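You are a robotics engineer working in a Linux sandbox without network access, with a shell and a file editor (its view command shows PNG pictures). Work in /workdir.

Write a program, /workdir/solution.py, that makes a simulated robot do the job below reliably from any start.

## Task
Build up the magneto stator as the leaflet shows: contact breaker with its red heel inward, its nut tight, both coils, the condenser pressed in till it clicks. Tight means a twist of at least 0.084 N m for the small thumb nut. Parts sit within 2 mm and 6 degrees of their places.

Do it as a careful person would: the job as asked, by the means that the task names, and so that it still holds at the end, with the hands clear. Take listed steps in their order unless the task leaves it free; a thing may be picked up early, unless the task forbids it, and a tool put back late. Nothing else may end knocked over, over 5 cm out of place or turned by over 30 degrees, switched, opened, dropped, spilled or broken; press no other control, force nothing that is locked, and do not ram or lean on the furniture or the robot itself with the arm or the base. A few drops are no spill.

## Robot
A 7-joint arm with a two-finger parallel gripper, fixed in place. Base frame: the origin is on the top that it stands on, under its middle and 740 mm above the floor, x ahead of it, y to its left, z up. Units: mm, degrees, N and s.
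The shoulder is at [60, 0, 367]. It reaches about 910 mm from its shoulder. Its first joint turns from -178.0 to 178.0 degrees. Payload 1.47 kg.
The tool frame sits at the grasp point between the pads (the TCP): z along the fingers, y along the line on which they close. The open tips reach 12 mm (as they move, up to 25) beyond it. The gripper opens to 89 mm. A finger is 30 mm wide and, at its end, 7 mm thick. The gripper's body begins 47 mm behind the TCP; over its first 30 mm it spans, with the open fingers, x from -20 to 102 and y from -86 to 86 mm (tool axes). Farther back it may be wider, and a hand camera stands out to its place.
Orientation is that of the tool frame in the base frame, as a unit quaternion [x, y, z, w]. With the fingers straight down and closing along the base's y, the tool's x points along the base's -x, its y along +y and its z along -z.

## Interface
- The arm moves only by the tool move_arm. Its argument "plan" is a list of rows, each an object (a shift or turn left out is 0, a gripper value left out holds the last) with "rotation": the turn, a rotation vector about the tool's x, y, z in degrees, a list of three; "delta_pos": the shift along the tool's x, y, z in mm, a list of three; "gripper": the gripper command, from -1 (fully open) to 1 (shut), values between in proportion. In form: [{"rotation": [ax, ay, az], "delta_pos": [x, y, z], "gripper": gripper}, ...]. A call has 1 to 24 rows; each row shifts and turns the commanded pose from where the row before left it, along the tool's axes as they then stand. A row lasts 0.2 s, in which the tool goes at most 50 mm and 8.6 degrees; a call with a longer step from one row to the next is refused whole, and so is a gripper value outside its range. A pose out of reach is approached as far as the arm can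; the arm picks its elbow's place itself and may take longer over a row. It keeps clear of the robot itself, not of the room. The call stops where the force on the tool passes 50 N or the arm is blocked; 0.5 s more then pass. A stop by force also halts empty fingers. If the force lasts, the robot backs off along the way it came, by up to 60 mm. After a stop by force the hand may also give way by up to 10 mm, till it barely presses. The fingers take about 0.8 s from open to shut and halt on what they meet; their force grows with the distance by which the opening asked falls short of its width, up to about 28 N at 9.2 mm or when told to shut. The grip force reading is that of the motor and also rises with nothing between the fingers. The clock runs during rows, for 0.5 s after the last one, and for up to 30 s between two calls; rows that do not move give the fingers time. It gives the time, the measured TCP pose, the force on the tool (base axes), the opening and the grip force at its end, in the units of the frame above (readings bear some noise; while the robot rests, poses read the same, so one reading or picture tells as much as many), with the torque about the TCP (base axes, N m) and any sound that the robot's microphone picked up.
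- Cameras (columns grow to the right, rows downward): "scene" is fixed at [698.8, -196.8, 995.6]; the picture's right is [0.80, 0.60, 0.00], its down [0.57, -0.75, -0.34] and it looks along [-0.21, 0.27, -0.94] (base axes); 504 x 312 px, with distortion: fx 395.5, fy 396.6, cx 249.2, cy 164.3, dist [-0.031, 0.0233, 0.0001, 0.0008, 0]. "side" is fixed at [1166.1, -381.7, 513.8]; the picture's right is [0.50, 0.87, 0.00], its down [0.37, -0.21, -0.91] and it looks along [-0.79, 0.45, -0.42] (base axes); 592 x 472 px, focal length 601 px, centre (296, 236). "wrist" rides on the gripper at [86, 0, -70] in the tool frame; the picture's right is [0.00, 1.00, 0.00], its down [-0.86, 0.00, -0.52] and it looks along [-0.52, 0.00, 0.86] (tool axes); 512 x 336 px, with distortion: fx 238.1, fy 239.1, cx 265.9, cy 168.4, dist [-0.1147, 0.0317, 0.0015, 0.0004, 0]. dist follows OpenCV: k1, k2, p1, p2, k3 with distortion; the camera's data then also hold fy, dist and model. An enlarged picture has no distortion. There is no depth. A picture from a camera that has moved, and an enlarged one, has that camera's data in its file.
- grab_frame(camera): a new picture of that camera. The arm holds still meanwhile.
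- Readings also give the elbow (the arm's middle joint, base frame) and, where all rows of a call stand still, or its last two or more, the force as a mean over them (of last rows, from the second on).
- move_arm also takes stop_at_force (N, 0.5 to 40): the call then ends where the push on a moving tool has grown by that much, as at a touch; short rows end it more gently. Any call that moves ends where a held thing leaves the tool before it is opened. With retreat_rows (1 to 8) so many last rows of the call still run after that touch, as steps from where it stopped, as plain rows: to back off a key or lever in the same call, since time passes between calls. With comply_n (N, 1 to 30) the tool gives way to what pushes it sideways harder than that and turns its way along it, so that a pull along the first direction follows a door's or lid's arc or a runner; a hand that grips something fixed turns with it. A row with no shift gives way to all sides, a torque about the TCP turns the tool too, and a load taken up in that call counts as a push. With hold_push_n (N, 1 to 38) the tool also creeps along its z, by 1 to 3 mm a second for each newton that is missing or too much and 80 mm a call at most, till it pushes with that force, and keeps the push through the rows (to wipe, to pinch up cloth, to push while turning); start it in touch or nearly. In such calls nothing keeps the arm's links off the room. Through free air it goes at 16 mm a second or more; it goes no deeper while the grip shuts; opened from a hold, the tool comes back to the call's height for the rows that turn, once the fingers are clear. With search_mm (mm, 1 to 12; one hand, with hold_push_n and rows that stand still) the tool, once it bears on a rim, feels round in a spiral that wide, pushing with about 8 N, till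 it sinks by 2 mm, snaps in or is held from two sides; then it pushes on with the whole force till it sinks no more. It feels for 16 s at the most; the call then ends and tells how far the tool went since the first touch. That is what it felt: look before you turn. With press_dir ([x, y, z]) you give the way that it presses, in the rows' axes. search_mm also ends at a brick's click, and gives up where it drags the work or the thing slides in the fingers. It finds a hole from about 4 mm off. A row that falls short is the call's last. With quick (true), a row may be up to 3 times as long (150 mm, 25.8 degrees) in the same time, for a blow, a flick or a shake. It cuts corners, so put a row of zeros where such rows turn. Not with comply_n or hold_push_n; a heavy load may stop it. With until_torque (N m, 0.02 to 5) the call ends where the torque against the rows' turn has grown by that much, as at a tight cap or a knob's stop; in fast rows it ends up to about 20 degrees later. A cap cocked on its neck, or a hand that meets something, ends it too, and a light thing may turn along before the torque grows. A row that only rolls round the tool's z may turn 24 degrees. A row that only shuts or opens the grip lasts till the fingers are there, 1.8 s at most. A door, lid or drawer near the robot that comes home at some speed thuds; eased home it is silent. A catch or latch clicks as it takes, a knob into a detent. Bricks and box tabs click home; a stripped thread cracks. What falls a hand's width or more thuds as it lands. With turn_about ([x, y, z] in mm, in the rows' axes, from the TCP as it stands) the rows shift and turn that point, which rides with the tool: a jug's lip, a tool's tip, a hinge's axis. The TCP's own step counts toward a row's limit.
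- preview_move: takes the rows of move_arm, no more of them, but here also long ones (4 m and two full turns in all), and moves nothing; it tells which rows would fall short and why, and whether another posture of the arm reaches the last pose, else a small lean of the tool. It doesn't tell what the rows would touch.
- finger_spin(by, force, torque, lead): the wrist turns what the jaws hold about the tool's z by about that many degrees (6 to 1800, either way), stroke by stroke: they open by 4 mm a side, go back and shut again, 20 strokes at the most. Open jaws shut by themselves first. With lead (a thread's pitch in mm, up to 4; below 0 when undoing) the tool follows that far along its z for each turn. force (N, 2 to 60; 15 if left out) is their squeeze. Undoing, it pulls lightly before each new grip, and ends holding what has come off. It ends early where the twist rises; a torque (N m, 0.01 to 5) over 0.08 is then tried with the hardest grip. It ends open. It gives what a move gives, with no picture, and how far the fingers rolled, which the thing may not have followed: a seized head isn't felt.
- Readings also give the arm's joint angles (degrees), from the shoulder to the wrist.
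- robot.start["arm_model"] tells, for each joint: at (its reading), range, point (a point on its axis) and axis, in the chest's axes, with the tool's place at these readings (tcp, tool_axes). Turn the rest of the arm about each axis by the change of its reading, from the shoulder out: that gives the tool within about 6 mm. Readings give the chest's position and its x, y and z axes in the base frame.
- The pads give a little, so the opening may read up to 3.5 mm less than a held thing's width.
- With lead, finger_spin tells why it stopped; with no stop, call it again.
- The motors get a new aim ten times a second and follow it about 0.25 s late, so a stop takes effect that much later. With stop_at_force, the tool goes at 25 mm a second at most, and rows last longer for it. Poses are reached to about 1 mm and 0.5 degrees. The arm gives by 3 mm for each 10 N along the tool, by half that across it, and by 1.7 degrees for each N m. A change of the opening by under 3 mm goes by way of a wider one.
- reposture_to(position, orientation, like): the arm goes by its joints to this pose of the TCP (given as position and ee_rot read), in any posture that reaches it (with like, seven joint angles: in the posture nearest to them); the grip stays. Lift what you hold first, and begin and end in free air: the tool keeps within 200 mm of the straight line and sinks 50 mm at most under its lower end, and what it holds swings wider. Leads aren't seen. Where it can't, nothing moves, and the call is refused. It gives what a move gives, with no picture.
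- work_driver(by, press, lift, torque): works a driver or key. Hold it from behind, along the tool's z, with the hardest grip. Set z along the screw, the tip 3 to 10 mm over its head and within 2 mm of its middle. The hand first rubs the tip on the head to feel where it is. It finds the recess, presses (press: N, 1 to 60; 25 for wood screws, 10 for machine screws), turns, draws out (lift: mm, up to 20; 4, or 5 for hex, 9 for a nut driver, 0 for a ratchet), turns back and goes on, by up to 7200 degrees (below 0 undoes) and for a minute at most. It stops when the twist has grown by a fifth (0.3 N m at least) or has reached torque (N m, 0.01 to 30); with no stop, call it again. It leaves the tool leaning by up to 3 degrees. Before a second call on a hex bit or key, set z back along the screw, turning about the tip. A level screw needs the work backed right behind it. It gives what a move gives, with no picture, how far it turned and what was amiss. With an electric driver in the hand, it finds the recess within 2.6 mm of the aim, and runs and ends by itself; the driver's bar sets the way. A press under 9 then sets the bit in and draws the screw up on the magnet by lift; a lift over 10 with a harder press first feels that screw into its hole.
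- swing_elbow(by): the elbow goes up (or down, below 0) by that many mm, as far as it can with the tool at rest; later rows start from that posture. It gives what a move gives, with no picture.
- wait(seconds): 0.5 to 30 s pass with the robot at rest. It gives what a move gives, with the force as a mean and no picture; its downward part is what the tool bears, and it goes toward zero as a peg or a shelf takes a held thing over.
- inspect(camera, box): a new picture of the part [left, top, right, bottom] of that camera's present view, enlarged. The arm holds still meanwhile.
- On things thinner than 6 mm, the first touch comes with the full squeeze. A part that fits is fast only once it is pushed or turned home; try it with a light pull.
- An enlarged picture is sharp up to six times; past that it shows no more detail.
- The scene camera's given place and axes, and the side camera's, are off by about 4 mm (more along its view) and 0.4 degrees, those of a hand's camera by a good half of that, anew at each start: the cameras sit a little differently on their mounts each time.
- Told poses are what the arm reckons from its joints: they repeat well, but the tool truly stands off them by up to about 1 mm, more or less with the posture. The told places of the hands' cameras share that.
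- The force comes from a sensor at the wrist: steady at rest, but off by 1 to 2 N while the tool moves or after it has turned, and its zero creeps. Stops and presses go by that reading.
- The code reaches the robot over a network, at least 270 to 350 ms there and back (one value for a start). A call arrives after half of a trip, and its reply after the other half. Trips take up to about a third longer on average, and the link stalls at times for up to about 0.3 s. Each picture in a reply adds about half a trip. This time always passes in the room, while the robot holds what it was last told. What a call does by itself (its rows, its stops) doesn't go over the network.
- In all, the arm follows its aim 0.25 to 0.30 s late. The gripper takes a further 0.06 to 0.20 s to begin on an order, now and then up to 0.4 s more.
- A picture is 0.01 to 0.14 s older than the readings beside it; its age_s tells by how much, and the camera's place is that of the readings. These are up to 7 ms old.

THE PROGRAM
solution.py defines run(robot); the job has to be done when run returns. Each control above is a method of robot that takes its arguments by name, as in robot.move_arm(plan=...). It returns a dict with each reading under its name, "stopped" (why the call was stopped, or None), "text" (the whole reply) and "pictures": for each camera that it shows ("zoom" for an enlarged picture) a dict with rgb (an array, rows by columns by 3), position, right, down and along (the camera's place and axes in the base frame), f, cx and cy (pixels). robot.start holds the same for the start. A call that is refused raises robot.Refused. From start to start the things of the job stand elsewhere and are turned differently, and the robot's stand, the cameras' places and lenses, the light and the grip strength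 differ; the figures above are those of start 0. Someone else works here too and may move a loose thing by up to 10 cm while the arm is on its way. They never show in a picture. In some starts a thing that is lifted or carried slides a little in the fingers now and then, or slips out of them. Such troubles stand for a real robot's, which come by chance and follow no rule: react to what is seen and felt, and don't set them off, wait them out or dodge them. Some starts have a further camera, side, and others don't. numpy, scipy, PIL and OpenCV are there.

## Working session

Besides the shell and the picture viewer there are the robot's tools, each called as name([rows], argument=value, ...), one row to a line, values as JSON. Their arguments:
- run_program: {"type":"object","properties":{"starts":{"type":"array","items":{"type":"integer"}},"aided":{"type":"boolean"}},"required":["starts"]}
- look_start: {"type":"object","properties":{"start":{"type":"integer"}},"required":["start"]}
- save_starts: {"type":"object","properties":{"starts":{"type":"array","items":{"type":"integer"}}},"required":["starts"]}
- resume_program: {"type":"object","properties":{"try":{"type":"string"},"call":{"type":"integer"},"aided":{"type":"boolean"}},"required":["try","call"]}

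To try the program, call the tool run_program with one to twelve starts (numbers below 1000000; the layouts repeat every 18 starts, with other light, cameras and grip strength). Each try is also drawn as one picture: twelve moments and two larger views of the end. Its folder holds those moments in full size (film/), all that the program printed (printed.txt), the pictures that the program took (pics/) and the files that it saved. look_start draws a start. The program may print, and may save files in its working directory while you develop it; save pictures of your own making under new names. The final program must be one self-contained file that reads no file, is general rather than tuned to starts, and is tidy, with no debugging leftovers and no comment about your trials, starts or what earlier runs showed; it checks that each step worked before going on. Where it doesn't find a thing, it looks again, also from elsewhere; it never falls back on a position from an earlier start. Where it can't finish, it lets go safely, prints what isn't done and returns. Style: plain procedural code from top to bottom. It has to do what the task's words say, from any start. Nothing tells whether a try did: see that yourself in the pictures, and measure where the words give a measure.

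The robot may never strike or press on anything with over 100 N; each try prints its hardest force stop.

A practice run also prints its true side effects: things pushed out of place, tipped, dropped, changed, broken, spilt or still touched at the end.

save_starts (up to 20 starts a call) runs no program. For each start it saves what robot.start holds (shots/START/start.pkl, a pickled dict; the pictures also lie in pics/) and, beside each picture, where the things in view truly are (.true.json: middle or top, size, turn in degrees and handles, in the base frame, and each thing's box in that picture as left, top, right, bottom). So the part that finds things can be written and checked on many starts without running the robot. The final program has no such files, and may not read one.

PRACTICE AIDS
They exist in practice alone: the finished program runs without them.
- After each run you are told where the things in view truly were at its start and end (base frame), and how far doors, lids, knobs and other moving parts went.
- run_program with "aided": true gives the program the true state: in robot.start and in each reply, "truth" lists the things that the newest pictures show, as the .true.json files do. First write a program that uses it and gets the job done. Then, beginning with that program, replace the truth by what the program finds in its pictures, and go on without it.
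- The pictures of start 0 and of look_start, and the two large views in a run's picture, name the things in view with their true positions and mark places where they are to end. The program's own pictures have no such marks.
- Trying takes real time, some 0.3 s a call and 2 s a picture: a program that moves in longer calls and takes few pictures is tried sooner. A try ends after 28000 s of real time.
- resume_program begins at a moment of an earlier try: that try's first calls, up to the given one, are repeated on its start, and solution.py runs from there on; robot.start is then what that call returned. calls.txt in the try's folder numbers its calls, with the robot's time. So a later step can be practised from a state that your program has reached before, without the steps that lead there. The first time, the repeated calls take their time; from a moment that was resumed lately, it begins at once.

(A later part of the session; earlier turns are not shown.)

run_program(starts=[0,1,2,3,4,5,6,7,8,9,10,11], aided=true)

```text
start 0: the program ran to its end; ended at 29 s after 20 calls; force stops 0; side effects: none; picture: runs/006_start0/film.png
truly, at the start (base frame, mm): stator plate middle [507.0, -23.0, 26.0], turned 74.0 degrees; ignition coil middle [183.0, 130.0, 30.0], turned 158.0 degrees; lighting coil middle [748.0, 148.0, 30.0], turned 160.0 degrees; contact breaker middle [296.0, 50.0, 32.0], turned 9.0 degrees; small thumb nut middle [295.0, 123.0, 31.0], turned 1.0 degrees; condenser middle [646.0, 71.0, 34.0], turned 173.0 degrees; stator parts board middle [261.0, 82.0, 14.0], turned 2.0 degrees
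truly, at the end (base frame, mm): stator plate middle [507.0, -23.0, 26.0], turned 74.0 degrees; ignition coil middle [183.0, 130.0, 30.0], turned 158.0 degrees; lighting coil middle [748.0, 148.0, 30.0], turned 160.0 degrees; contact breaker middle [296.0, 50.0, 32.0], turned 9.0 degrees; small thumb nut middle [295.0, 123.0, 31.0], turned 1.0 degrees; condenser middle [646.0, 71.0, 34.0], turned 173.0 degrees; stator fittings board middle [719.0, 107.0, 10.0], turned -13.0 degrees; stator parts board middle [261.0, 82.0, 14.0], turned 2.0 degrees; stator leaflet middle [435.0, 336.0, 133.0], turned 2.0 degrees
go t 2.6 cmd [ 344.4 -270.9  340. ] err [-0.4  0.4 -0.2] rot [ 0.11 -0.11 -0.  ] F [0.3, -0.1, -0.3] T [0.01, 0.03, 0.0] op 88.7 0.1 None [-47.7, -15.3, 3.7, 130.7, 1.2, 64.6, 135.5]
like [  -2.95   -4.61    0.    119.95    0.01   64.66 -120.  ] 2.6537800109134873e-13
repost t 8.7 cmd [507. -23. 340.] err [-0.1  0.3  0.2] rot [ 0.1  -0.06 -0.02] F [-0.1, 0.0, 0.0] T [-0.02, 0.0, -0.01] op 88.7 0.0 None [-5.5, -4.6, 2.5, 119.8, 0.1, 64.8, -120.1]
like [ -2.95  -4.61   0.   119.95   0.01  64.66   0.  ] 1.7053025658242404e-13
repost t 12.5 cmd [507. -23. 340.] err [-0.3 -0.2 -0.4] rot [-0.12 -0.11  0.38] F [-0.5, 0.5, 0.0] T [-0.1, -0.04, -0.02] op 88.7 0.1 None [-9.1, -4.6, 6.0, 119.9, 0.5, 64.8, -0.1]
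like [ -2.95  -4.6    0.   119.94   0.01  64.66 120.  ] 8.526512829121202e-14
repost t 16.4 cmd [507. -23. 340.] err [-0.6  0.2 -0.7] rot [0.15 0.21 0.18] F [-0.2, 0.3, -0.2] T [-0.07, -0.01, -0.01] op 88.7 0.1 None [-12.6, -4.7, 9.5, 120.0, 0.6, 64.6, 119.7]
like [ -2.94  20.89   0.   133.48   0.01  25.63 120.  ] 1.1368683772161603e-13
repost t 19.4 cmd [507. -23. 100.] err [-0.6  0.3 -0.5] rot [-0.2  -0.11  0.08] F [-0.2, 0.2, -0.2] T [-0.04, -0.01, 0.0] op 88.7 0.1 None [-1.5, 20.9, -1.4, 133.5, 1.5, 25.8, 118.9]
like [ -2.94  20.88   0.   133.49   0.01  25.63  -0.  ] 3.979039320256561e-13
repost t 23.9 cmd [507. -23. 100.] err [-0.1  0.3 -0.1] rot [ 0.11 -0.12  0.03] F [-0.5, 0.2, -0.2] T [-0.07, -0.02, -0.02] op 88.7 0.0 None [-4.4, 20.9, 1.4, 133.4, -0.9, 25.7, 0.7]
like [  -2.95   20.88    0.    133.49    0.01   25.63 -120.01] 4.24285158127672e-13
repost t 28.3 cmd [507. -23. 100.] err [-0.5  0.  -0.4] rot [-0.16 -0.04 -0.17] F [0.0, 0.1, 0.0] T [-0.04, 0.02, -0.01] op 88.7 0.1 None [-4.5, 20.9, 1.4, 133.6, -1.1, 25.4, -119.3]

start 1: the program ran to its end; ended at 27 s after 20 calls; force stops 0; side effects: none; picture: runs/006_start1/film.png
truly, at the start (base frame, mm): stator plate middle [453.0, 218.0, 26.0], turned 8.0 degrees; ignition coil middle [192.0, 194.0, 30.0], turned 67.0 degrees; lighting coil middle [709.0, 238.0, 30.0], turned 12.0 degrees; contact breaker middle [287.0, 218.0, 32.0], turned 25.0 degrees; small thumb nut middle [267.0, 287.0, 31.0], turned 17.0 degrees; condenser middle [692.0, 321.0, 34.0], turned -23.0 degrees; stator leaflet middle [533.0, 512.0, 133.0], turned -10.0 degrees; stator parts board middle [245.0, 239.0, 14.0], turned 17.0 degrees; stator fittings board middle [690.0, 257.0, 10.0], turned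 5.0 degrees
truly, at the end (base frame, mm): stator plate middle [453.0, 218.0, 26.0], turned 8.0 degrees; ignition coil middle [192.0, 194.0, 30.0], turned 67.0 degrees; lighting coil middle [709.0, 238.0, 30.0], turned 12.0 degrees; contact breaker middle [287.0, 218.0, 32.0], turned 25.0 degrees; small thumb nut middle [267.0, 287.0, 31.0], turned 17.0 degrees; condenser middle [692.0, 321.0, 34.0], turned -23.0 degrees; stator parts board middle [245.0, 239.0, 14.0], turned 17.0 degrees; stator fittings board middle [690.0, 257.0, 10.0], turned 5.0 degrees; stator leaflet middle [533.0, 512.0, 133.0], turned -10.0 degrees
go t 2.6 cmd [418.4 332.3 340. ] err [-0.3 -0.3  0.3] rot [ 0.   -0.11  0.  ] F [-0.1, -0.7, 0.2] T [0.09, -0.03, 0.01] op 88.8 0.1 None [35.6, 3.0, 7.4, 111.2, -0.4, 65.7, -136.8]
like [  29.01   -4.26    0.    119.56   -0.01   64.69 -120.  ] 2.2737367544323206e-13
repost t 4.9 cmd [453. 218. 340.] err [0.1 0.4 0.4] rot [-0.03 -0.11 -0.02] F [0.2, 0.2, -0.2] T [-0.02, 0.05, -0.01] op 88.8 0.1 None [28.2, -4.3, 0.9, 119.6, 0.0, 64.6, -119.9]
like [ 29.02  -4.24   0.   119.54  -0.01  64.69   0.  ] 1.1923738145603583e-13
repost t 9.7 cmd [453. 218. 340.] err [0.5 0.  0. ] rot [ 0.03 -0.11  0.06] F [1.6, 0.5, -1.4] T [-0.07, 0.27, 0.0] op 88.8 0.0 None [23.4, -4.1, 5.4, 119.3, 0.4, 65.0, -0.3]
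like [ 29.01  -4.24   0.   119.54  -0.01  64.69 119.99] 4.009070564324926e-13
repost t 13.6 cmd [453. 218. 340.] err [ 0.2  0.2 -0.2] rot [-0.08  0.08  0.15] F [1.2, -0.2, -0.7] T [0.04, 0.19, -0.01] op 88.8 0.1 None [18.7, -4.2, 10.0, 119.4, 0.8, 64.8, 119.5]
like [ 29.01  21.12   0.   133.07  -0.01  25.8  120.  ] 1.7053025658242404e-13
repost t 16.5 cmd [453. 218. 100.] err [-0.5 -0.3 -0.4] rot [ 0.    0.   -0.17] F [1.1, 0.0, -0.6] T [0.0, 0.19, 0.0] op 88.8 0.0 None [29.5, 21.1, -0.4, 133.2, 0.5, 25.7, 119.5]
like [ 29.02  21.12   0.   133.07  -0.01  25.8    0.01] 2.8421709430404007e-13
repost t 21.0 cmd [453. 218. 100.] err [ 0.2 -0.8  0. ] rot [-0.08 -0.14 -0.06] F [1.7, 0.1, -0.9] T [-0.01, 0.26, 0.0] op 88.8 0.0 None [28.4, 21.1, 0.5, 133.0, -0.6, 25.9, 0.3]
like [  29.01   21.11    0.    133.09   -0.01   25.79 -120.  ] 1.9727901402347663e-13
repost t 25.4 cmd [453. 218. 100.] err [-0.3  0.2 -0.4] rot [-0.11  0.03 -0.13] F [0.5, 0.1, -0.4] T [-0.03, 0.07, 0.0] op 88.8 0.0 None [27.7, 21.1, 1.2, 133.2, -0.9, 25.6, -119.5]

start 2: the program ran to its end; ended at 25 s after 20 calls; force stops 0; side effects: none; picture: runs/006_start2/film.png
truly, at the start (base frame, mm): stator plate middle [452.0, 175.0, 26.0], turned 112.0 degrees; ignition coil middle [153.0, 247.0, 30.0], turned 113.0 degrees; lighting coil middle [711.0, 306.0, 30.0], turned -3.0 degrees; contact breaker middle [242.0, 213.0, 32.0], turned 2.0 degrees; small thumb nut middle [250.0, 285.0, 31.0], turned -6.0 degrees; condenser middle [671.0, 225.0, 34.0], turned 1.0 degrees; stator leaflet middle [505.0, 516.0, 133.0], turned -9.0 degrees; stator parts board middle [211.0, 249.0, 14.0], turned -6.0 degrees
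truly, at the end (base frame, mm): stator plate middle [452.0, 175.0, 26.0], turned 112.0 degrees; ignition coil middle [153.0, 247.0, 30.0], turned 113.0 degrees; lighting coil middle [711.0, 306.0, 30.0], turned -3.0 degrees; contact breaker middle [242.0, 213.0, 32.0], turned 2.0 degrees; small thumb nut middle [250.0, 285.0, 31.0], turned -6.0 degrees; condenser middle [671.0, 225.0, 34.0], turned 1.0 degrees; stator fittings board middle [676.0, 260.0, 10.0], turned -3.0 degrees; stator parts board middle [211.0, 249.0, 14.0], turned -6.0 degrees; stator leaflet middle [505.0, 516.0, 133.0], turned -9.0 degrees
go t 2.6 cmd [361.6 385.8 340. ] err [-0.6 -0.2  0.1] rot [0. 0. 0.] F [-0.2, 0.1, -0.3] T [-0.02, -0.03, 0.0] op 88.8 0.0 None [45.9, 3.3, 6.2, 110.9, -0.4, 65.8, -127.7]
like [  24.06   -8.08    0.    123.6     0.     64.47 -119.99] 3.410605131648481e-13
repost t 4.1 cmd [452. 175. 340.] err [ 0.2 -1.2  0.2] rot [-0.11  0.04 -0.05] F [-0.5, -1.0, 0.1] T [0.14, -0.08, 0.0] op 88.8 0.2 None [23.9, -8.3, 0.0, 123.8, 0.1, 64.3, -120.2]
like [ 24.07  -8.07   0.   123.6    0.    64.47   0.01] 2.2737367544323206e-13
repost t 7.9 cmd [452. 175. 340.] err [ 0.2  0.2 -0.1] rot [ 0.16 -0.2   0.16] F [-2.0, -2.0, 0.6] T [0.33, -0.33, 0.02] op 88.8 0.0 None [21.1, -7.9, 2.8, 123.3, 0.5, 64.7, -0.3]
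like [ 24.06  -8.07   0.   123.6    0.    64.47 120.01] 4.661853608419626e-13
repost t 11.8 cmd [452. 175. 340.] err [ 0.  -0.2 -0.3] rot [ 0.07 -0.25 -0.03] F [-1.4, -1.1, 0.3] T [0.19, -0.22, 0.01] op 88.8 0.0 None [18.4, -8.3, 5.3, 123.9, 1.0, 64.2, 119.1]
like [ 24.06  18.57   0.   137.4    0.    24.03 120.01] 6.821210263296962e-13
repost t 14.6 cmd [452. 175. 100.] err [-0.4 -0.4  0.1] rot [-0.09 -0.08 -0.1 ] F [-1.2, -1.4, 0.3] T [0.22, -0.18, 0.03] op 88.8 0.1 None [23.6, 18.4, 0.3, 137.6, 0.0, 23.8, 119.8]
like [ 24.07  18.56   0.   137.41   0.    24.03   0.01] 1.8758328224066645e-12
repost t 19.0 cmd [452. 175. 100.] err [-0.1  0.4 -0.3] rot [-0.02  0.11  0.04] F [-1.9, -1.7, 0.4] T [0.28, -0.31, 0.01] op 88.8 0.0 None [22.2, 18.6, 1.8, 137.4, -1.5, 23.9, 1.2]
like [  24.06   18.56    0.    137.41    0.     24.03 -119.99] 7.389644451905042e-13
repost t 23.4 cmd [452. 175. 100.] err [ 0.1 -0.1 -0.4] rot [0.07 0.22 0.06] F [-0.6, -0.5, -0.1] T [0.07, -0.09, 0.01] op 88.8 0.1 None [22.6, 18.7, 1.3, 137.3, -0.6, 24.1, -119.6]

start 3: the program ran to its end; ended at 28 s after 20 calls; force stops 0; side effects: none; picture: runs/006_start3/film.png
truly, at the start (base frame, mm): stator plate middle [510.0, 131.0, 26.0], turned 58.0 degrees; ignition coil middle [215.0, 234.0, 30.0], turned -36.0 degrees; lighting coil middle [785.0, 259.0, 30.0], turned 80.0 degrees; contact breaker middle [303.0, 150.0, 32.0], turned -6.0 degrees; small thumb nut middle [321.0, 220.0, 31.0], turned -14.0 degrees; condenser middle [732.0, 156.0, 34.0], turned -19.0 degrees
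truly, at the end (base frame, mm): stator plate middle [510.0, 131.0, 26.0], turned 58.0 degrees; ignition coil middle [215.0, 234.0, 30.0], turned -36.0 degrees; lighting coil middle [785.0, 259.0, 30.0], turned 80.0 degrees; contact breaker middle [303.0, 150.0, 32.0], turned -6.0 degrees; small thumb nut middle [321.0, 220.0, 31.0], turned -14.0 degrees; condenser middle [732.0, 156.0, 34.0], turned -19.0 degrees; stator parts board middle [277.0, 190.0, 14.0], turned -14.0 degrees; stator fittings board middle [751.0, 198.0, 10.0], turned -10.0 degrees; stator leaflet middle [400.0, 437.0, 133.0], turned 2.0 degrees
go t 2.5 cmd [ 445.  -128.2  340. ] err [-0.4  0.2  0.5] rot [0.11 0.   0.  ] F [-0.4, -0.3, 0.0] T [0.05, -0.04, -0.01] op 88.8 0.1 None [-105.4, -50.3, 66.5, 124.6, 45.2, 83.6, 124.0]
like [  16.21   -0.62    0.    115.5    -0.     65.12 -120.02] 2.8421709430404007e-13
repost t 8.2 cmd [510. 131. 340.] err [-0.4  0.3 -0.8] rot [ 0.02 -0.26 -0.34] F [0.4, -0.2, 0.2] T [0.04, 0.08, 0.01] op 88.8 0.1 None [7.1, -0.7, 9.2, 115.7, -0.2, 64.8, -120.0]
like [ 16.22  -0.63   0.   115.52  -0.    65.11  -0.01] 1.7053025658242404e-13
repost t 12.1 cmd [510. 131. 340.] err [-0.2  0.  -0.3] rot [-0.23 -0.03  0.02] F [1.4, -0.9, 0.5] T [0.15, 0.22, 0.0] op 88.8 0.1 None [6.6, -0.6, 9.7, 115.5, -0.1, 65.1, 0.1]
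like [ 16.22  -0.62   0.   115.5   -0.    65.12 119.99] 1.7053025658242404e-13
repost t 15.9 cmd [510. 131. 340.] err [-0.3  0.3  0.4] rot [-0.09 -0.07  0.04] F [0.6, -0.7, 0.2] T [0.1, 0.1, 0.0] op 88.8 0.0 None [6.2, -0.6, 10.1, 115.4, 0.2, 65.3, 119.9]
like [ 16.23  23.6    0.   128.83   0.    27.57 119.99] 1.1368683772161603e-13
repost t 18.5 cmd [510. 131. 100.] err [-0.8  0.3 -0.7] rot [-0.09 -0.07  0.04] F [0.8, -0.7, 0.1] T [0.11, 0.13, -0.01] op 88.8 0.0 None [16.8, 23.6, -0.5, 128.9, 0.8, 27.5, 119.4]
like [ 16.22  23.59   0.   128.85   0.    27.57  -0.02] 2.5579538487363607e-13
repost t 22.8 cmd [510. 131. 100.] err [-0.1 -0.2 -0.5] rot [ 0.03 -0.23 -0.09] F [0.9, -1.2, 0.4] T [0.19, 0.14, 0.01] op 88.8 0.1 None [14.0, 23.7, 2.1, 128.7, -1.9, 27.8, 1.2]
like [  16.21   23.6     0.    128.83    0.     27.57 -120.02] 2.8421709430404007e-13
repost t 27.2 cmd [510. 131. 100.] err [-0.6  0.3 -0.6] rot [ 0.11 -0.04 -0.08] F [0.5, -0.5, 0.2] T [0.09, 0.08, 0.0] op 88.8 0.0 None [14.2, 23.7, 2.0, 128.9, -1.9, 27.5, -118.5]

start 4: the program ran to its end; ended at 29 s after 20 calls; force stops 0; side effects: none; picture: runs/006_start4/film.png
truly, at the start (base frame, mm): stator plate middle [517.0, 103.0, 26.0], turned -76.0 degrees; ignition coil middle [269.0, 117.0, 30.0], turned 148.0 degrees; lighting coil middle [722.0, 91.0, 30.0], turned -5.0 degrees; contact breaker middle [297.0, 44.0, 32.0], turned -12.0 degrees; small thumb nut middle [322.0, 112.0, 31.0], turned -20.0 degrees; condenser middle [628.0, 18.0, 34.0], turned 131.0 degrees
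truly, at the end (base frame, mm): stator plate middle [517.0, 103.0, 26.0], turned -76.0 degrees; ignition coil middle [269.0, 117.0, 30.0], turned 148.0 degrees; lighting coil middle [722.0, 91.0, 30.0], turned -5.0 degrees; contact breaker middle [297.0, 44.0, 32.0], turned -12.0 degrees; small thumb nut middle [322.0, 112.0, 31.0], turned -20.0 degrees; condenser middle [628.0, 18.0, 34.0], turned 131.0 degrees; stator fittings board middle [708.0, 90.0, 10.0], turned 3.0 degrees; stator leaflet middle [431.0, 327.0, 133.0], turned 0.0 degrees; stator parts board middle [276.0, 87.0, 14.0], turned -20.0 degrees
go t 2.4 cmd [ 402.3 -206.8  340. ] err [ 0.   0.1 -0.1] rot [0.   0.   0.11] F [0.1, -0.1, 0.1] T [0.01, 0.0, 0.01] op 88.9 0.0 None [-51.3, -14.6, 18.6, 129.2, 5.1, 64.7, 144.5]
like [  12.7    -0.64    0.    115.53    0.     65.12 -120.01] 1.7977781011165451e-12
repost t 8.6 cmd [517. 103. 340.] err [ 0.   0.3 -0.4] rot [ 0.    0.   -0.12] F [0.1, 1.6, -0.2] T [-0.25, 0.0, 0.01] op 88.9 0.1 None [-3.6, -0.7, 16.3, 115.6, 0.2, 65.1, -120.2]
like [ 12.7   -0.65   0.   115.53   0.    65.12  -0.01] 4.561354843222385e-13
repost t 12.5 cmd [517. 103. 340.] err [-0.1  0.2  0.1] rot [ 0.13 -0.1  -0.04] F [0.4, 4.0, -0.1] T [-0.59, 0.05, 0.02] op 88.9 0.0 None [-3.3, -0.6, 15.9, 115.4, 0.3, 65.3, -0.2]
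like [ 12.7   -0.65   0.   115.54   0.    65.12 119.99] 1.4210854715202004e-13
repost t 16.4 cmd [517. 103. 340.] err [ 0.   0.2 -0.1] rot [ 0.23 -0.12  0.11] F [0.3, 2.1, -0.2] T [-0.32, 0.04, 0.01] op 88.9 0.2 None [-3.1, -0.9, 15.8, 115.8, 0.3, 64.8, 119.9]
like [ 12.7   23.57   0.   128.87   0.    27.57 119.99] 3.948087253809988e-13
repost t 19.3 cmd [517. 103. 100.] err [-0.8 -0.5  0. ] rot [ 0.    0.   -0.05] F [0.4, 2.5, 0.1] T [-0.37, 0.05, 0.01] op 88.9 0.0 None [13.6, 23.5, -0.8, 129.0, 0.7, 27.5, 119.6]
like [ 12.7   23.58   0.   128.86   0.    27.57  -0.01] 3.705100797540721e-13
repost t 23.7 cmd [517. 103. 100.] err [ 0.2  0.  -0.6] rot [ 0.    0.   -0.16] F [0.4, 4.3, -0.1] T [-0.63, 0.05, 0.02] op 88.9 0.0 None [10.8, 23.7, 1.8, 128.8, -1.6, 27.6, 1.0]
like [  12.7    23.58    0.    128.86    0.     27.57 -120.01] 5.115907697472721e-13
repost t 28.1 cmd [517. 103. 100.] err [ 0.   0.  -0.6] rot [0.   0.   0.09] F [0.3, 1.7, 0.0] T [-0.26, 0.05, 0.01] op 88.9 0.1 None [9.5, 23.7, 3.0, 128.9, -2.5, 27.5, -118.1]

start 5: the program ran to its end; ended at 25 s after 20 calls; force stops 0; side effects: none; picture: runs/006_start5/film.png
truly, at the start (base frame, mm): stator plate middle [510.0, 107.0, 26.0], turned 12.0 degrees; ignition coil middle [250.0, 197.0, 30.0], turned -169.0 degrees; lighting coil middle [772.0, 112.0, 30.0], turned 53.0 degrees; contact breaker middle [320.0, 135.0, 32.0], turned 15.0 degrees; small thumb nut middle [311.0, 207.0, 31.0], turned 7.0 degrees; condenser middle [703.0, 209.0, 34.0], turned -18.0 degrees; stator fittings board middle [710.0, 146.0, 10.0], turned -5.0 degrees; stator parts board middle [281.0, 163.0, 14.0], turned 8.0 degrees
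truly, at the end (base frame, mm): stator plate middle [514.0, 21.0, 26.0], turned 13.0 degrees; ignition coil middle [250.0, 197.0, 30.0], turned -169.0 degrees; lighting coil middle [772.0, 112.0, 30.0], turned 53.0 degrees; contact breaker middle [320.0, 135.0, 32.0], turned 15.0 degrees; small thumb nut middle [311.0, 207.0, 31.0], turned 7.0 degrees; condenser middle [703.0, 209.0, 34.0], turned -18.0 degrees; stator fittings board middle [710.0, 146.0, 10.0], turned -5.0 degrees; stator parts board middle [281.0, 163.0, 14.0], turned 8.0 degrees; stator leaflet middle [645.0, 384.0, 133.0], turned 8.0 degrees
go t 2.3 cmd [506.7 -21.6 340. ] err [-0.3  0.1 -0.1] rot [-0.    0.    0.11] F [0.1, 0.0, -0.4] T [0.01, 0.0, 0.0] op 88.8 0.2 None [-90.3, 39.8, 104.5, 117.4, -39.4, 77.8, -151.7]
like [  13.38   -1.75    0.    116.78   -0.01   64.97 -119.99] 1.1368683772161603e-13
repost t 5.5 cmd [510. 107. 340.] err [-0.2  0.  -0.4] rot [-0.15 -0.06  0.04] F [0.3, 0.3, 0.1] T [-0.04, 0.03, 0.0] op 88.8 0.1 None [10.6, -1.9, 2.8, 117.0, 0.1, 64.7, -119.9]
like [ 13.37  -1.77   0.   116.81  -0.01  64.96  -0.01] 2.8421709430404007e-13
repost t 9.3 cmd [510. 107. 340.] err [-0.2 -0.5  0.1] rot [-0.01  0.11 -0.06] F [0.1, -0.1, 0.4] T [0.03, -0.01, 0.01] op 88.8 0.1 None [8.5, -1.9, 4.8, 117.0, 0.1, 64.8, -0.1]
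like [ 13.39  -1.78   0.   116.81  -0.    64.96 120.02] 2.2737367544323206e-13
repost t 13.1 cmd [510. 107. 340.] err [ 0.   0.3 -0.4] rot [-0.14  0.18 -0.11] F [0.1, 0.1, 0.2] T [0.01, 0.0, 0.01] op 88.8 0.0 None [6.8, -1.6, 6.6, 116.7, 0.0, 65.1, 120.0]
like [ 13.39  22.82   0.   130.19  -0.01  26.99 120.02] 2.9860282767313363e-13
repost t 15.8 cmd [510. 107. 100.] err [ 0.3  0.5 -0.6] rot [-0.18 -0.14 -0.11] F [0.3, 0.3, 0.3] T [-0.03, 0.04, 0.0] op 88.8 0.0 None [13.1, 23.0, 0.2, 130.0, 0.2, 27.2, 119.7]
like [ 13.37  22.82   0.   130.18  -0.01  27.    -0.  ] 1.4210854715202004e-13
repost t 20.1 cmd [510. 107. 100.] err [ 0.5  0.1 -0.4] rot [0.   0.   0.05] F [0.1, 0.2, 0.5] T [-0.02, 0.0, 0.02] op 88.8 0.1 None [12.8, 22.9, 0.5, 130.1, -0.4, 27.1, 0.3]
like [  13.38   22.84    0.    130.15   -0.01   27.01 -119.99] 2.450066751150395e-13
repost t 24.3 cmd [510. 107. 100.] err [ 0.2  0.1 -0.3] rot [0.05 0.11 0.04] F [0.1, 0.3, 0.4] T [-0.04, 0.0, 0.01] op 88.8 0.2 None [9.9, 22.9, 3.2, 130.1, -2.5, 27.1, -118.3]

start 6: the program ran to its end; ended at 26 s after 20 calls; force stops 0; side effects: none; picture: runs/006_start6/film.png
truly, at the start (base frame, mm): stator plate middle [516.0, 74.0, 26.0], turned -169.0 degrees; ignition coil middle [272.0, 79.0, 30.0], turned 17.0 degrees; lighting coil middle [688.0, 115.0, 30.0], turned -107.0 degrees; contact breaker middle [322.0, 13.0, 32.0], turned -4.0 degrees; small thumb nut middle [338.0, 84.0, 31.0], turned -12.0 degrees; condenser middle [638.0, -20.0, 34.0], turned 80.0 degrees; stator leaflet middle [531.0, 307.0, 133.0], turned 10.0 degrees
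truly, at the end (base frame, mm): stator plate middle [516.0, 74.0, 26.0], turned -169.0 degrees; ignition coil middle [272.0, 79.0, 30.0], turned 17.0 degrees; lighting coil middle [688.0, 115.0, 30.0], turned -107.0 degrees; contact breaker middle [322.0, 13.0, 32.0], turned -4.0 degrees; small thumb nut middle [338.0, 84.0, 31.0], turned -12.0 degrees; condenser middle [638.0, -20.0, 34.0], turned 80.0 degrees; stator leaflet middle [531.0, 307.0, 133.0], turned 10.0 degrees; stator fittings board middle [725.0, 49.0, 10.0], turned -6.0 degrees; stator parts board middle [295.0, 52.0, 14.0], turned -12.0 degrees
go t 2.4 cmd [297.9 384.  340. ] err [-0.2 -0.2  0.2] rot [0. 0. 0.] F [0.1, 0.0, -0.3] T [0.0, 0.02, 0.0] op 88.9 0.1 None [51.8, -3.9, 6.3, 119.1, 0.5, 64.8, -122.1]
like [   9.21   -1.89    0.    116.94    0.     64.95 -119.99] 1.4113073138183137e-13
repost t 5.2 cmd [516.  74. 340.] err [-0.1  1.5  0.3] rot [-0.1   0.05  0.04] F [0.4, -0.1, -0.2] T [0.01, 0.05, -0.01] op 88.9 0.0 None [25.7, -2.0, -16.2, 116.9, -0.5, 64.9, -119.4]
like [  9.22  -1.89   0.   116.94   0.    64.95   0.01] 1.1368683772161603e-13
repost t 9.8 cmd [516.  74. 340.] err [-0.2  0.3 -0.3] rot [-0.1  -0.12 -0.19] F [0.2, 0.4, -0.8] T [-0.06, 0.0, -0.04] op 88.9 0.1 None [22.1, -1.9, -12.7, 116.9, -0.6, 65.0, 0.3]
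like [  9.22  -1.89   0.   116.94   0.    64.95 120.01] 1.7053025658242404e-13
repost t 13.8 cmd [516.  74. 340.] err [0.2 0.1 0. ] rot [-0.16  0.03 -0.17] F [0.1, 0.3, -0.1] T [-0.05, 0.01, -0.01] op 88.9 0.1 None [18.8, -1.8, -9.5, 116.8, -0.2, 65.1, 120.1]
like [  9.22  22.72   0.   130.33   0.01  26.94 120.  ] 1.4644701082692534e-13
repost t 16.5 cmd [516.  74. 100.] err [-0.6 -0.7  0. ] rot [ 0.07 -0.09 -0.01] F [0.0, 0.2, -0.6] T [-0.03, -0.01, -0.01] op 88.9 0.0 None [11.0, 22.7, -1.7, 130.5, 1.7, 26.8, 118.6]
like [  9.22  22.72   0.   130.34   0.01  26.94   0.  ] 1.7053025658242404e-13
repost t 20.9 cmd [516.  74. 100.] err [ 0.4 -0.3  0.1] rot [ 0.01 -0.11 -0.19] F [0.0, 0.0, -0.7] T [0.0, -0.02, -0.03] op 88.9 0.1 None [8.9, 22.8, 0.3, 130.2, -0.2, 27.1, -0.1]
like [   9.21   22.72    0.    130.33    0.01   26.94 -120.  ] 1.4210854715202004e-13
repost t 25.3 cmd [516.  74. 100.] err [ 0.2 -0.8 -0.1] rot [0.   0.   0.14] F [0.0, 0.1, -0.1] T [-0.02, -0.02, -0.01] op 88.9 0.1 None [6.5, 22.8, 2.4, 130.3, -2.1, 27.0, -118.5]

start 7: the program ran to its end; ended at 26 s after 20 calls; force stops 0; side effects: none; picture: runs/006_start7/film.png
truly, at the start (base frame, mm): stator plate middle [192.0, 439.0, 26.0], turned -93.0 degrees; ignition coil middle [254.0, 711.0, 30.0], turned -37.0 degrees; lighting coil middle [295.0, 159.0, 30.0], turned 176.0 degrees; contact breaker middle [190.0, 644.0, 32.0], turned -110.0 degrees; small thumb nut middle [254.0, 609.0, 31.0], turned -118.0 degrees; condenser middle [236.0, 136.0, 34.0], turned -78.0 degrees; stator leaflet middle [502.0, 330.0, 133.0], turned -88.0 degrees; stator fittings board middle [248.0, 205.0, 10.0], turned -104.0 degrees
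truly, at the end (base frame, mm): stator plate middle [192.0, 439.0, 26.0], turned -93.0 degrees; ignition coil middle [254.0, 711.0, 30.0], turned -37.0 degrees; lighting coil middle [295.0, 159.0, 30.0], turned 176.0 degrees; contact breaker middle [190.0, 644.0, 32.0], turned -110.0 degrees; small thumb nut middle [254.0, 609.0, 31.0], turned -118.0 degrees; condenser middle [236.0, 136.0, 34.0], turned -78.0 degrees; stator parts board middle [234.0, 659.0, 14.0], turned -118.0 degrees; stator fittings board middle [248.0, 205.0, 10.0], turned -104.0 degrees; stator leaflet middle [502.0, 330.0, 133.0], turned -88.0 degrees
go t 2.6 cmd [324.9 279.4 340. ] err [-0.5  0.2 -0.3] rot [-0.11 -0.    0.  ] F [0.0, 0.0, -0.5] T [0.0, 0.01, 0.0] op 88.7 0.1 None [40.7, -16.9, 5.4, 132.1, 1.7, 64.6, -134.9]
like [  73.26   -2.54    0.    117.69    0.     64.87 -120.  ] 2.2737367544323206e-13
repost t 5.0 cmd [192. 439. 340.] err [ 0.4 -0.2 -0.7] rot [-0.11 -0.01 -0.06] F [0.2, 0.3, -0.1] T [-0.03, 0.02, 0.0] op 88.7 0.0 None [68.5, -2.6, 4.6, 117.9, 0.3, 64.6, -120.3]
like [ 73.27  -2.56   0.   117.71   0.    64.86   0.01] 5.684341886080802e-14
repost t 9.7 cmd [192. 439. 340.] err [-0.1  0.2 -0.3] rot [-0.09 -0.07 -0.06] F [0.2, 0.1, -0.5] T [-0.04, 0.02, 0.0] op 88.7 0.0 None [63.5, -2.4, 9.7, 117.5, 0.3, 65.0, -0.3]
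like [ 73.27  -2.54   0.   117.69   0.    64.87 120.01] 5.684341886080802e-14
repost t 13.5 cmd [192. 439. 340.] err [ 0.1  0.2 -0.6] rot [ 0.06 -0.15 -0.07] F [0.6, 0.2, -0.9] T [-0.06, 0.1, 0.0] op 88.7 0.1 None [58.7, -2.6, 14.3, 117.7, 0.9, 64.7, 119.3]
like [ 73.27  22.28   0.   131.11   0.    26.62 120.01] 1.312556781278635e-13
repost t 16.2 cmd [192. 439. 100.] err [ 0.1 -0.7 -0.5] rot [-0.05 -0.11  0.04] F [0.7, 0.3, -0.5] T [-0.09, 0.1, 0.0] op 88.7 0.0 None [72.6, 22.2, 0.6, 131.3, -0.2, 26.5, 120.1]
like [ 73.27  22.27   0.   131.12   0.    26.61   0.01] 1.7053025658242404e-13
repost t 20.5 cmd [192. 439. 100.] err [-0.2 -0.2 -0.6] rot [ 0.09  0.07 -0.06] F [0.8, 0.0, -0.6] T [-0.03, 0.11, -0.01] op 88.7 0.1 None [72.3, 22.3, 0.9, 131.2, -0.6, 26.4, 0.3]
like [  73.26   22.28    0.    131.11    0.     26.62 -120.  ] 1.1368683772161603e-13
repost t 24.8 cmd [192. 439. 100.] err [-0.3 -0.1  0. ] rot [ 0.09  0.24 -0.17] F [0.1, -0.1, -0.2] T [0.01, 0.03, 0.0] op 88.7 0.0 None [75.3, 22.3, -1.9, 131.0, 1.9, 26.9, -121.6]

start 8: the program ran to its end; ended at 24 s after 20 calls; force stops 0; side effects: none; picture: runs/006_start8/film.png
truly, at the start (base frame, mm): stator plate middle [212.0, 444.0, 26.0], turned 30.0 degrees; ignition coil middle [13.0, 267.0, 30.0], turned 8.0 degrees; lighting coil middle [444.0, 590.0, 30.0], turned 171.0 degrees; contact breaker middle [141.0, 280.0, 32.0], turned 49.0 degrees; small thumb nut middle [94.0, 335.0, 31.0], turned 41.0 degrees; condenser middle [423.0, 677.0, 34.0], turned 117.0 degrees; stator leaflet middle [72.0, 595.0, 133.0], turned 49.0 degrees; stator parts board middle [94.0, 282.0, 14.0], turned 41.0 degrees; stator fittings board middle [380.0, 599.0, 10.0], turned 46.0 degrees
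truly, at the end (base frame, mm): stator plate middle [212.0, 444.0, 26.0], turned 30.0 degrees; ignition coil middle [13.0, 267.0, 30.0], turned 8.0 degrees; lighting coil middle [444.0, 590.0, 30.0], turned 171.0 degrees; contact breaker middle [141.0, 280.0, 32.0], turned 49.0 degrees; small thumb nut middle [94.0, 335.0, 31.0], turned 41.0 degrees; condenser middle [423.0, 677.0, 34.0], turned 117.0 degrees; stator leaflet middle [72.0, 595.0, 133.0], turned 49.0 degrees; stator parts board middle [94.0, 282.0, 14.0], turned 41.0 degrees; stator fittings board middle [380.0, 599.0, 10.0], turned 46.0 degrees
go t 2.5 cmd [252.7 412.9 340. ] err [ 0.2 -0.3 -0.6] rot [0. 0. 0.] F [0.0, 0.1, 0.1] T [-0.03, 0.0, -0.01] op 88.8 0.0 None [58.6, -3.2, 6.3, 118.5, 0.4, 64.5, -115.4]
like [  71.09   -0.5     0.    115.37    0.01   65.13 -120.  ] 8.032523351928996e-14
repost t 3.8 cmd [212. 444. 340.] err [-0.4 -0.1 -0.3] rot [0.   0.   0.08] F [-0.2, -0.4, 0.1] T [0.05, -0.03, 0.0] op 88.8 0.1 None [61.5, -0.6, 9.6, 115.5, 0.1, 65.0, -120.0]
like [ 71.09  -0.49   0.   115.35   0.01  65.14   0.  ] 2.5579538487363607e-13
repost t 7.6 cmd [212. 444. 340.] err [-0.1 -0.3 -0.4] rot [-0.16  0.03  0.07] F [0.7, 1.5, -2.8] T [-0.22, 0.11, 0.0] op 88.8 0.0 None [58.6, -0.6, 12.5, 115.5, 0.0, 65.0, 0.1]
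like [ 71.08  -0.5    0.   115.36   0.01  65.14 119.99] 1.7053025658242404e-13
repost t 11.5 cmd [212. 444. 340.] err [ 0.4  0.1 -0.3] rot [0.   0.   0.24] F [0.4, 1.6, -3.1] T [-0.22, 0.07, 0.0] op 88.8 0.0 None [56.0, -0.5, 15.0, 115.4, 0.1, 65.0, 120.0]
like [ 71.08  23.68   0.   128.68   0.01  27.64 119.99] 1.7053025658242404e-13
repost t 14.2 cmd [212. 444. 100.] err [-0.3 -0.4 -0.1] rot [-0.3  -0.11  0.13] F [0.8, 1.8, -3.2] T [-0.26, 0.12, 0.0] op 88.8 0.0 None [70.7, 23.7, 0.3, 128.6, 0.1, 27.9, 119.9]
like [ 71.09  23.69   0.   128.67   0.01  27.64   0.  ] 1.1368683772161603e-13
repost t 18.5 cmd [212. 444. 100.] err [0.  0.1 0. ] rot [-0.19 -0.13 -0.03] F [0.5, 1.3, -2.7] T [-0.2, 0.09, 0.0] op 88.8 0.2 None [70.3, 23.7, 0.9, 128.6, -1.3, 27.8, 1.0]
like [  71.09   23.67    0.    128.69    0.01   27.63 -120.  ] 5.684341886080802e-14
repost t 22.8 cmd [212. 444. 100.] err [-0.4  0.1 -0.3] rot [ 0.01 -0.11 -0.15] F [0.0, -0.3, 0.5] T [0.05, 0.0, -0.01] op 88.8 0.1 None [68.0, 23.8, 3.0, 128.7, -2.8, 27.6, -118.1]

start 9: the program ran to its end; ended at 30 s after 20 calls; force stops 0; side effects: none; picture: runs/006_start9/film.png
truly, at the start (base frame, mm): stator plate middle [508.0, 132.0, 26.0], turned -170.0 degrees; ignition coil middle [235.0, 140.0, 30.0], turned -55.0 degrees; lighting coil middle [786.0, 61.0, 30.0], turned -86.0 degrees; contact breaker middle [312.0, 86.0, 32.0], turned 4.0 degrees; small thumb nut middle [317.0, 158.0, 31.0], turned -4.0 degrees; condenser middle [669.0, 164.0, 34.0], turned 10.0 degrees
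truly, at the end (base frame, mm): stator plate middle [508.0, 132.0, 26.0], turned -170.0 degrees; ignition coil middle [235.0, 140.0, 30.0], turned -55.0 degrees; lighting coil middle [786.0, 61.0, 30.0], turned -86.0 degrees; contact breaker middle [312.0, 86.0, 32.0], turned 4.0 degrees; small thumb nut middle [317.0, 158.0, 31.0], turned -4.0 degrees; condenser middle [669.0, 164.0, 34.0], turned 10.0 degrees; stator leaflet middle [456.0, 359.0, 133.0], turned 3.0 degrees; stator parts board middle [280.0, 120.0, 14.0], turned -4.0 degrees; stator fittings board middle [736.0, 102.0, 10.0], turned -8.0 degrees
go t 2.8 cmd [ 365.1 -225.4  340. ] err [ 0.   0.4 -0.3] rot [ 0.11 -0.11 -0.  ] F [-0.2, 0.5, -0.2] T [-0.07, -0.03, 0.0] op 88.8 0.1 None [-52.1, -18.6, 14.2, 133.1, 4.9, 64.9, 139.4]
like [  16.42   -0.91    0.    115.84   -0.     65.08 -120.  ] 3.410605131648481e-13
repost t 9.0 cmd [508. 132. 340.] err [-0.5 -0.2 -0.4] rot [-0.02  0.26 -0.  ] F [-0.4, 0.5, -1.7] T [-0.06, -0.06, -0.02] op 88.8 0.1 None [2.2, -1.0, 14.0, 115.9, 0.5, 65.1, -120.3]
like [ 16.41  -0.93   0.   115.87  -0.    65.07  -0.01] 1.9316632920278145e-13
repost t 13.0 cmd [508. 132. 340.] err [-0.4 -0.6  0. ] rot [-0.03  0.23  0.09] F [-1.2, 1.3, -4.0] T [-0.18, -0.17, -0.01] op 88.8 0.0 None [1.8, -1.2, 14.4, 116.2, 0.3, 64.8, -0.2]
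like [ 16.43  -0.93   0.   115.86  -0.    65.07 120.01] 1.4210854715202004e-13
repost t 17.0 cmd [508. 132. 340.] err [ 0.  -0.4 -0.1] rot [0.11 0.23 0.06] F [-1.1, 1.0, -2.9] T [-0.15, -0.18, 0.0] op 88.8 0.1 None [1.4, -1.0, 15.0, 115.9, 0.0, 65.1, 120.1]
like [ 16.43  23.38   0.   129.21   0.01  27.42 120.  ] 1.7053025658242404e-13
repost t 20.0 cmd [508. 132. 100.] err [-0.1  0.4 -0.1] rot [-0.16  0.02  0.06] F [-1.2, 0.8, -2.6] T [-0.11, -0.17, -0.01] op 88.8 0.2 None [17.6, 23.5, -1.1, 129.1, 1.1, 27.5, 119.4]
like [ 16.41  23.38   0.   129.22   0.01  27.41  -0.01] 5.684341886080802e-14
repost t 24.6 cmd [508. 132. 100.] err [-0.1  0.2 -0.4] rot [-0.11 -0.02 -0.02] F [-1.4, 1.5, -4.0] T [-0.22, -0.21, -0.03] op 88.8 0.1 None [15.9, 23.5, 0.5, 129.1, -0.8, 27.4, 0.6]
like [  16.42   23.39    0.    129.19    0.01   27.43 -120.01] 1.266511869668613e-13
repost t 29.1 cmd [508. 132. 100.] err [0.  0.1 0. ] rot [-0.19 -0.17  0.11] F [-0.5, 0.7, -1.7] T [-0.1, -0.08, 0.0] op 88.8 0.0 None [13.3, 23.4, 2.9, 129.3, -2.5, 27.1, -118.1]

start 10: the program ran to its end; ended at 30 s after 20 calls; force stops 0; side effects: none; picture: runs/006_start10/film.png
truly, at the start (base frame, mm): stator plate middle [463.0, 107.0, 26.0], turned -16.0 degrees; ignition coil middle [211.0, 280.0, 30.0], turned 80.0 degrees; lighting coil middle [666.0, 173.0, 30.0], turned -83.0 degrees; contact breaker middle [288.0, 170.0, 32.0], turned 0.0 degrees; small thumb nut middle [299.0, 242.0, 31.0], turned -8.0 degrees; condenser middle [765.0, 169.0, 34.0], turned 37.0 degrees
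truly, at the end (base frame, mm): stator plate middle [463.0, 107.0, 26.0], turned -16.0 degrees; ignition coil middle [211.0, 280.0, 30.0], turned 80.0 degrees; lighting coil middle [666.0, 173.0, 30.0], turned -83.0 degrees; contact breaker middle [288.0, 170.0, 32.0], turned 0.0 degrees; small thumb nut middle [299.0, 242.0, 31.0], turned -8.0 degrees; condenser middle [765.0, 169.0, 34.0], turned 37.0 degrees; stator parts board middle [259.0, 207.0, 14.0], turned -8.0 degrees; stator fittings board middle [679.0, 219.0, 10.0], turned 1.0 degrees; stator leaflet middle [398.0, 427.0, 133.0], turned 2.0 degrees
go t 2.6 cmd [ 449.9 -110.4  340. ] err [0.2 0.3 0.3] rot [ 0.11  0.   -0.  ] F [0.0, -0.1, 0.1] T [0.0, 0.0, 0.0] op 88.7 0.0 None [-104.1, -52.5, 66.3, 124.4, 46.9, 85.3, 125.1]
like [  14.88  -10.45    0.    126.01    0.01   64.44 -120.  ] 2.8421709430404007e-13
repost t 8.4 cmd [463. 107. 340.] err [-0.3  0.4 -0.2] rot [-0.11  0.04 -0.21] F [0.9, 0.9, -0.2] T [-0.13, 0.16, -0.01] op 88.7 0.1 None [13.1, -10.5, 1.7, 126.1, 0.4, 64.4, -120.5]
like [ 14.89 -10.45   0.   126.01   0.    64.44   0.01] 1.7854664735354427e-13
repost t 12.4 cmd [463. 107. 340.] err [-0.3  0.5 -0.5] rot [ 0.01 -0.11  0.05] F [2.4, 2.2, -0.7] T [-0.32, 0.41, -0.02] op 88.7 0.1 None [13.2, -10.4, 1.6, 126.0, 0.3, 64.5, -0.1]
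like [ 14.88 -10.44   0.   126.     0.    64.44 120.01] 1.8025204724176649e-13
repost t 16.4 cmd [463. 107. 340.] err [-0.2  0.3  0.3] rot [-0.02 -0.16  0.07] F [1.6, 1.3, -0.5] T [-0.19, 0.27, -0.02] op 88.7 0.0 None [12.0, -10.6, 2.7, 126.0, 0.6, 64.5, 119.6]
like [ 14.88  16.99   0.   140.03  -0.    22.99 120.01] 2.7276306728290242e-12
repost t 19.3 cmd [463. 107. 100.] err [-0.4 -0.7 -0.5] rot [-0.16  0.02 -0.02] F [1.5, 1.3, -0.4] T [-0.2, 0.26, -0.01] op 88.7 0.0 None [12.2, 17.0, 2.4, 140.1, -1.7, 23.0, 121.2]
like [ 14.88  16.98   0.   140.04   0.    22.98   0.01] 3.410605131648481e-12
repost t 23.9 cmd [463. 107. 100.] err [-0.1  0.2 -0.4] rot [ 0.03 -0.23 -0.08] F [2.4, 2.0, -0.6] T [-0.31, 0.42, -0.03] op 88.7 0.1 None [14.0, 17.1, 0.9, 139.8, -0.5, 23.2, 0.3]
like [  14.88   16.98    0.    140.04    0.01   22.98 -120.  ] 2.5011104298755527e-12
repost t 28.3 cmd [463. 107. 100.] err [ 0.  -0.2 -0.4] rot [ 0.   0.  -0.1] F [1.0, 0.8, -0.2] T [-0.13, 0.19, -0.02] op 88.7 0.0 None [11.5, 17.1, 3.1, 140.1, -2.3, 22.9, -118.4]

start 11: the program ran to its end; ended at 26 s after 20 calls; force stops 0; side effects: none; picture: runs/006_start11/film.png
truly, at the start (base frame, mm): stator plate middle [517.0, 153.0, 26.0], turned -6.0 degrees; ignition coil middle [217.0, 240.0, 30.0], turned -177.0 degrees; lighting coil middle [724.0, 247.0, 30.0], turned 97.0 degrees; contact breaker middle [289.0, 147.0, 32.0], turned -1.0 degrees; small thumb nut middle [301.0, 218.0, 31.0], turned -9.0 degrees; condenser middle [683.0, 156.0, 34.0], turned -116.0 degrees; stator parts board middle [260.0, 184.0, 14.0], turned -9.0 degrees; stator leaflet middle [452.0, 427.0, 133.0], turned -6.0 degrees
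truly, at the end (base frame, mm): stator plate middle [517.0, 153.0, 26.0], turned -6.0 degrees; ignition coil middle [217.0, 240.0, 30.0], turned -177.0 degrees; lighting coil middle [724.0, 247.0, 30.0], turned 97.0 degrees; contact breaker middle [289.0, 147.0, 32.0], turned -1.0 degrees; small thumb nut middle [301.0, 218.0, 31.0], turned -9.0 degrees; condenser middle [683.0, 156.0, 34.0], turned -116.0 degrees; stator fittings board middle [745.0, 198.0, 10.0], turned 6.0 degrees; stator parts board middle [260.0, 184.0, 14.0], turned -9.0 degrees; stator leaflet middle [452.0, 427.0, 133.0], turned -6.0 degrees
go t 2.6 cmd [164.4 334.6 340. ] err [-0.4 -0.5 -0.4] rot [0. 0. 0.] F [-0.1, 0.3, -0.1] T [-0.04, -0.01, 0.0] op 88.8 0.1 None [65.5, -24.0, 6.3, 138.0, 2.8, 65.8, -109.8]
like [  18.51    1.89    0.    112.59   -0.     65.53 -119.99] 6.747575377670445e-14
repost t 4.6 cmd [517. 153. 340.] err [ 0.6 -1.5  0.4] rot [0.34 0.24 0.09] F [0.0, 0.0, 0.5] T [0.0, -0.02, -0.01] op 88.8 0.1 None [24.1, 2.2, -5.8, 112.1, 0.3, 66.1, -120.3]
like [ 18.51   1.89   0.   112.59  -0.    65.53   0.02] 2.619380621014079e-13
repost t 8.6 cmd [517. 153. 340.] err [ 0.3 -0.3 -0.4] rot [ 0.02 -0.11 -0.13] F [0.1, -0.1, 0.9] T [-0.01, -0.02, -0.02] op 88.8 0.1 None [24.4, 2.0, -6.0, 112.4, 0.2, 65.7, -0.3]
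like [ 18.51   1.9    0.   112.58  -0.    65.54 120.01] 1.7053025658242404e-13
repost t 12.6 cmd [517. 153. 340.] err [ 0.2  0.  -0.2] rot [-0.02 -0.16 -0.04] F [0.0, 0.1, 0.5] T [-0.03, -0.02, -0.01] op 88.8 0.1 None [24.8, 1.9, -6.5, 112.6, 0.4, 65.5, 119.6]
like [ 18.51  25.34   0.   125.82  -0.01  28.85 120.02] 2.2737367544323206e-13
repost t 15.4 cmd [517. 153. 100.] err [-0.4 -0.4 -0.6] rot [-0.23  0.1  -0.21] F [0.1, -0.2, 0.6] T [0.01, 0.0, -0.01] op 88.8 0.0 None [20.0, 25.5, -1.5, 125.7, 1.3, 29.1, 118.8]
like [ 18.51  25.33   0.   125.83  -0.01  28.85   0.02] 1.7053025658242404e-13
repost t 19.9 cmd [517. 153. 100.] err [-0.2  0.5 -0.2] rot [-0.13  0.09 -0.13] F [0.0, 0.1, 0.8] T [-0.03, -0.03, -0.03] op 88.8 0.1 None [18.0, 25.4, 0.6, 125.9, -0.7, 28.7, 0.5]
like [  18.51   25.33    0.    125.83   -0.01   28.85 -119.99] 2.2737367544323206e-13
repost t 24.4 cmd [517. 153. 100.] err [-0.1 -0.2 -0.1] rot [-0.21  0.08  0.09] F [0.1, 0.1, 0.4] T [-0.02, 0.01, -0.01] op 88.8 0.1 None [16.6, 25.3, 1.7, 125.9, -1.1, 28.7, -119.2]
```

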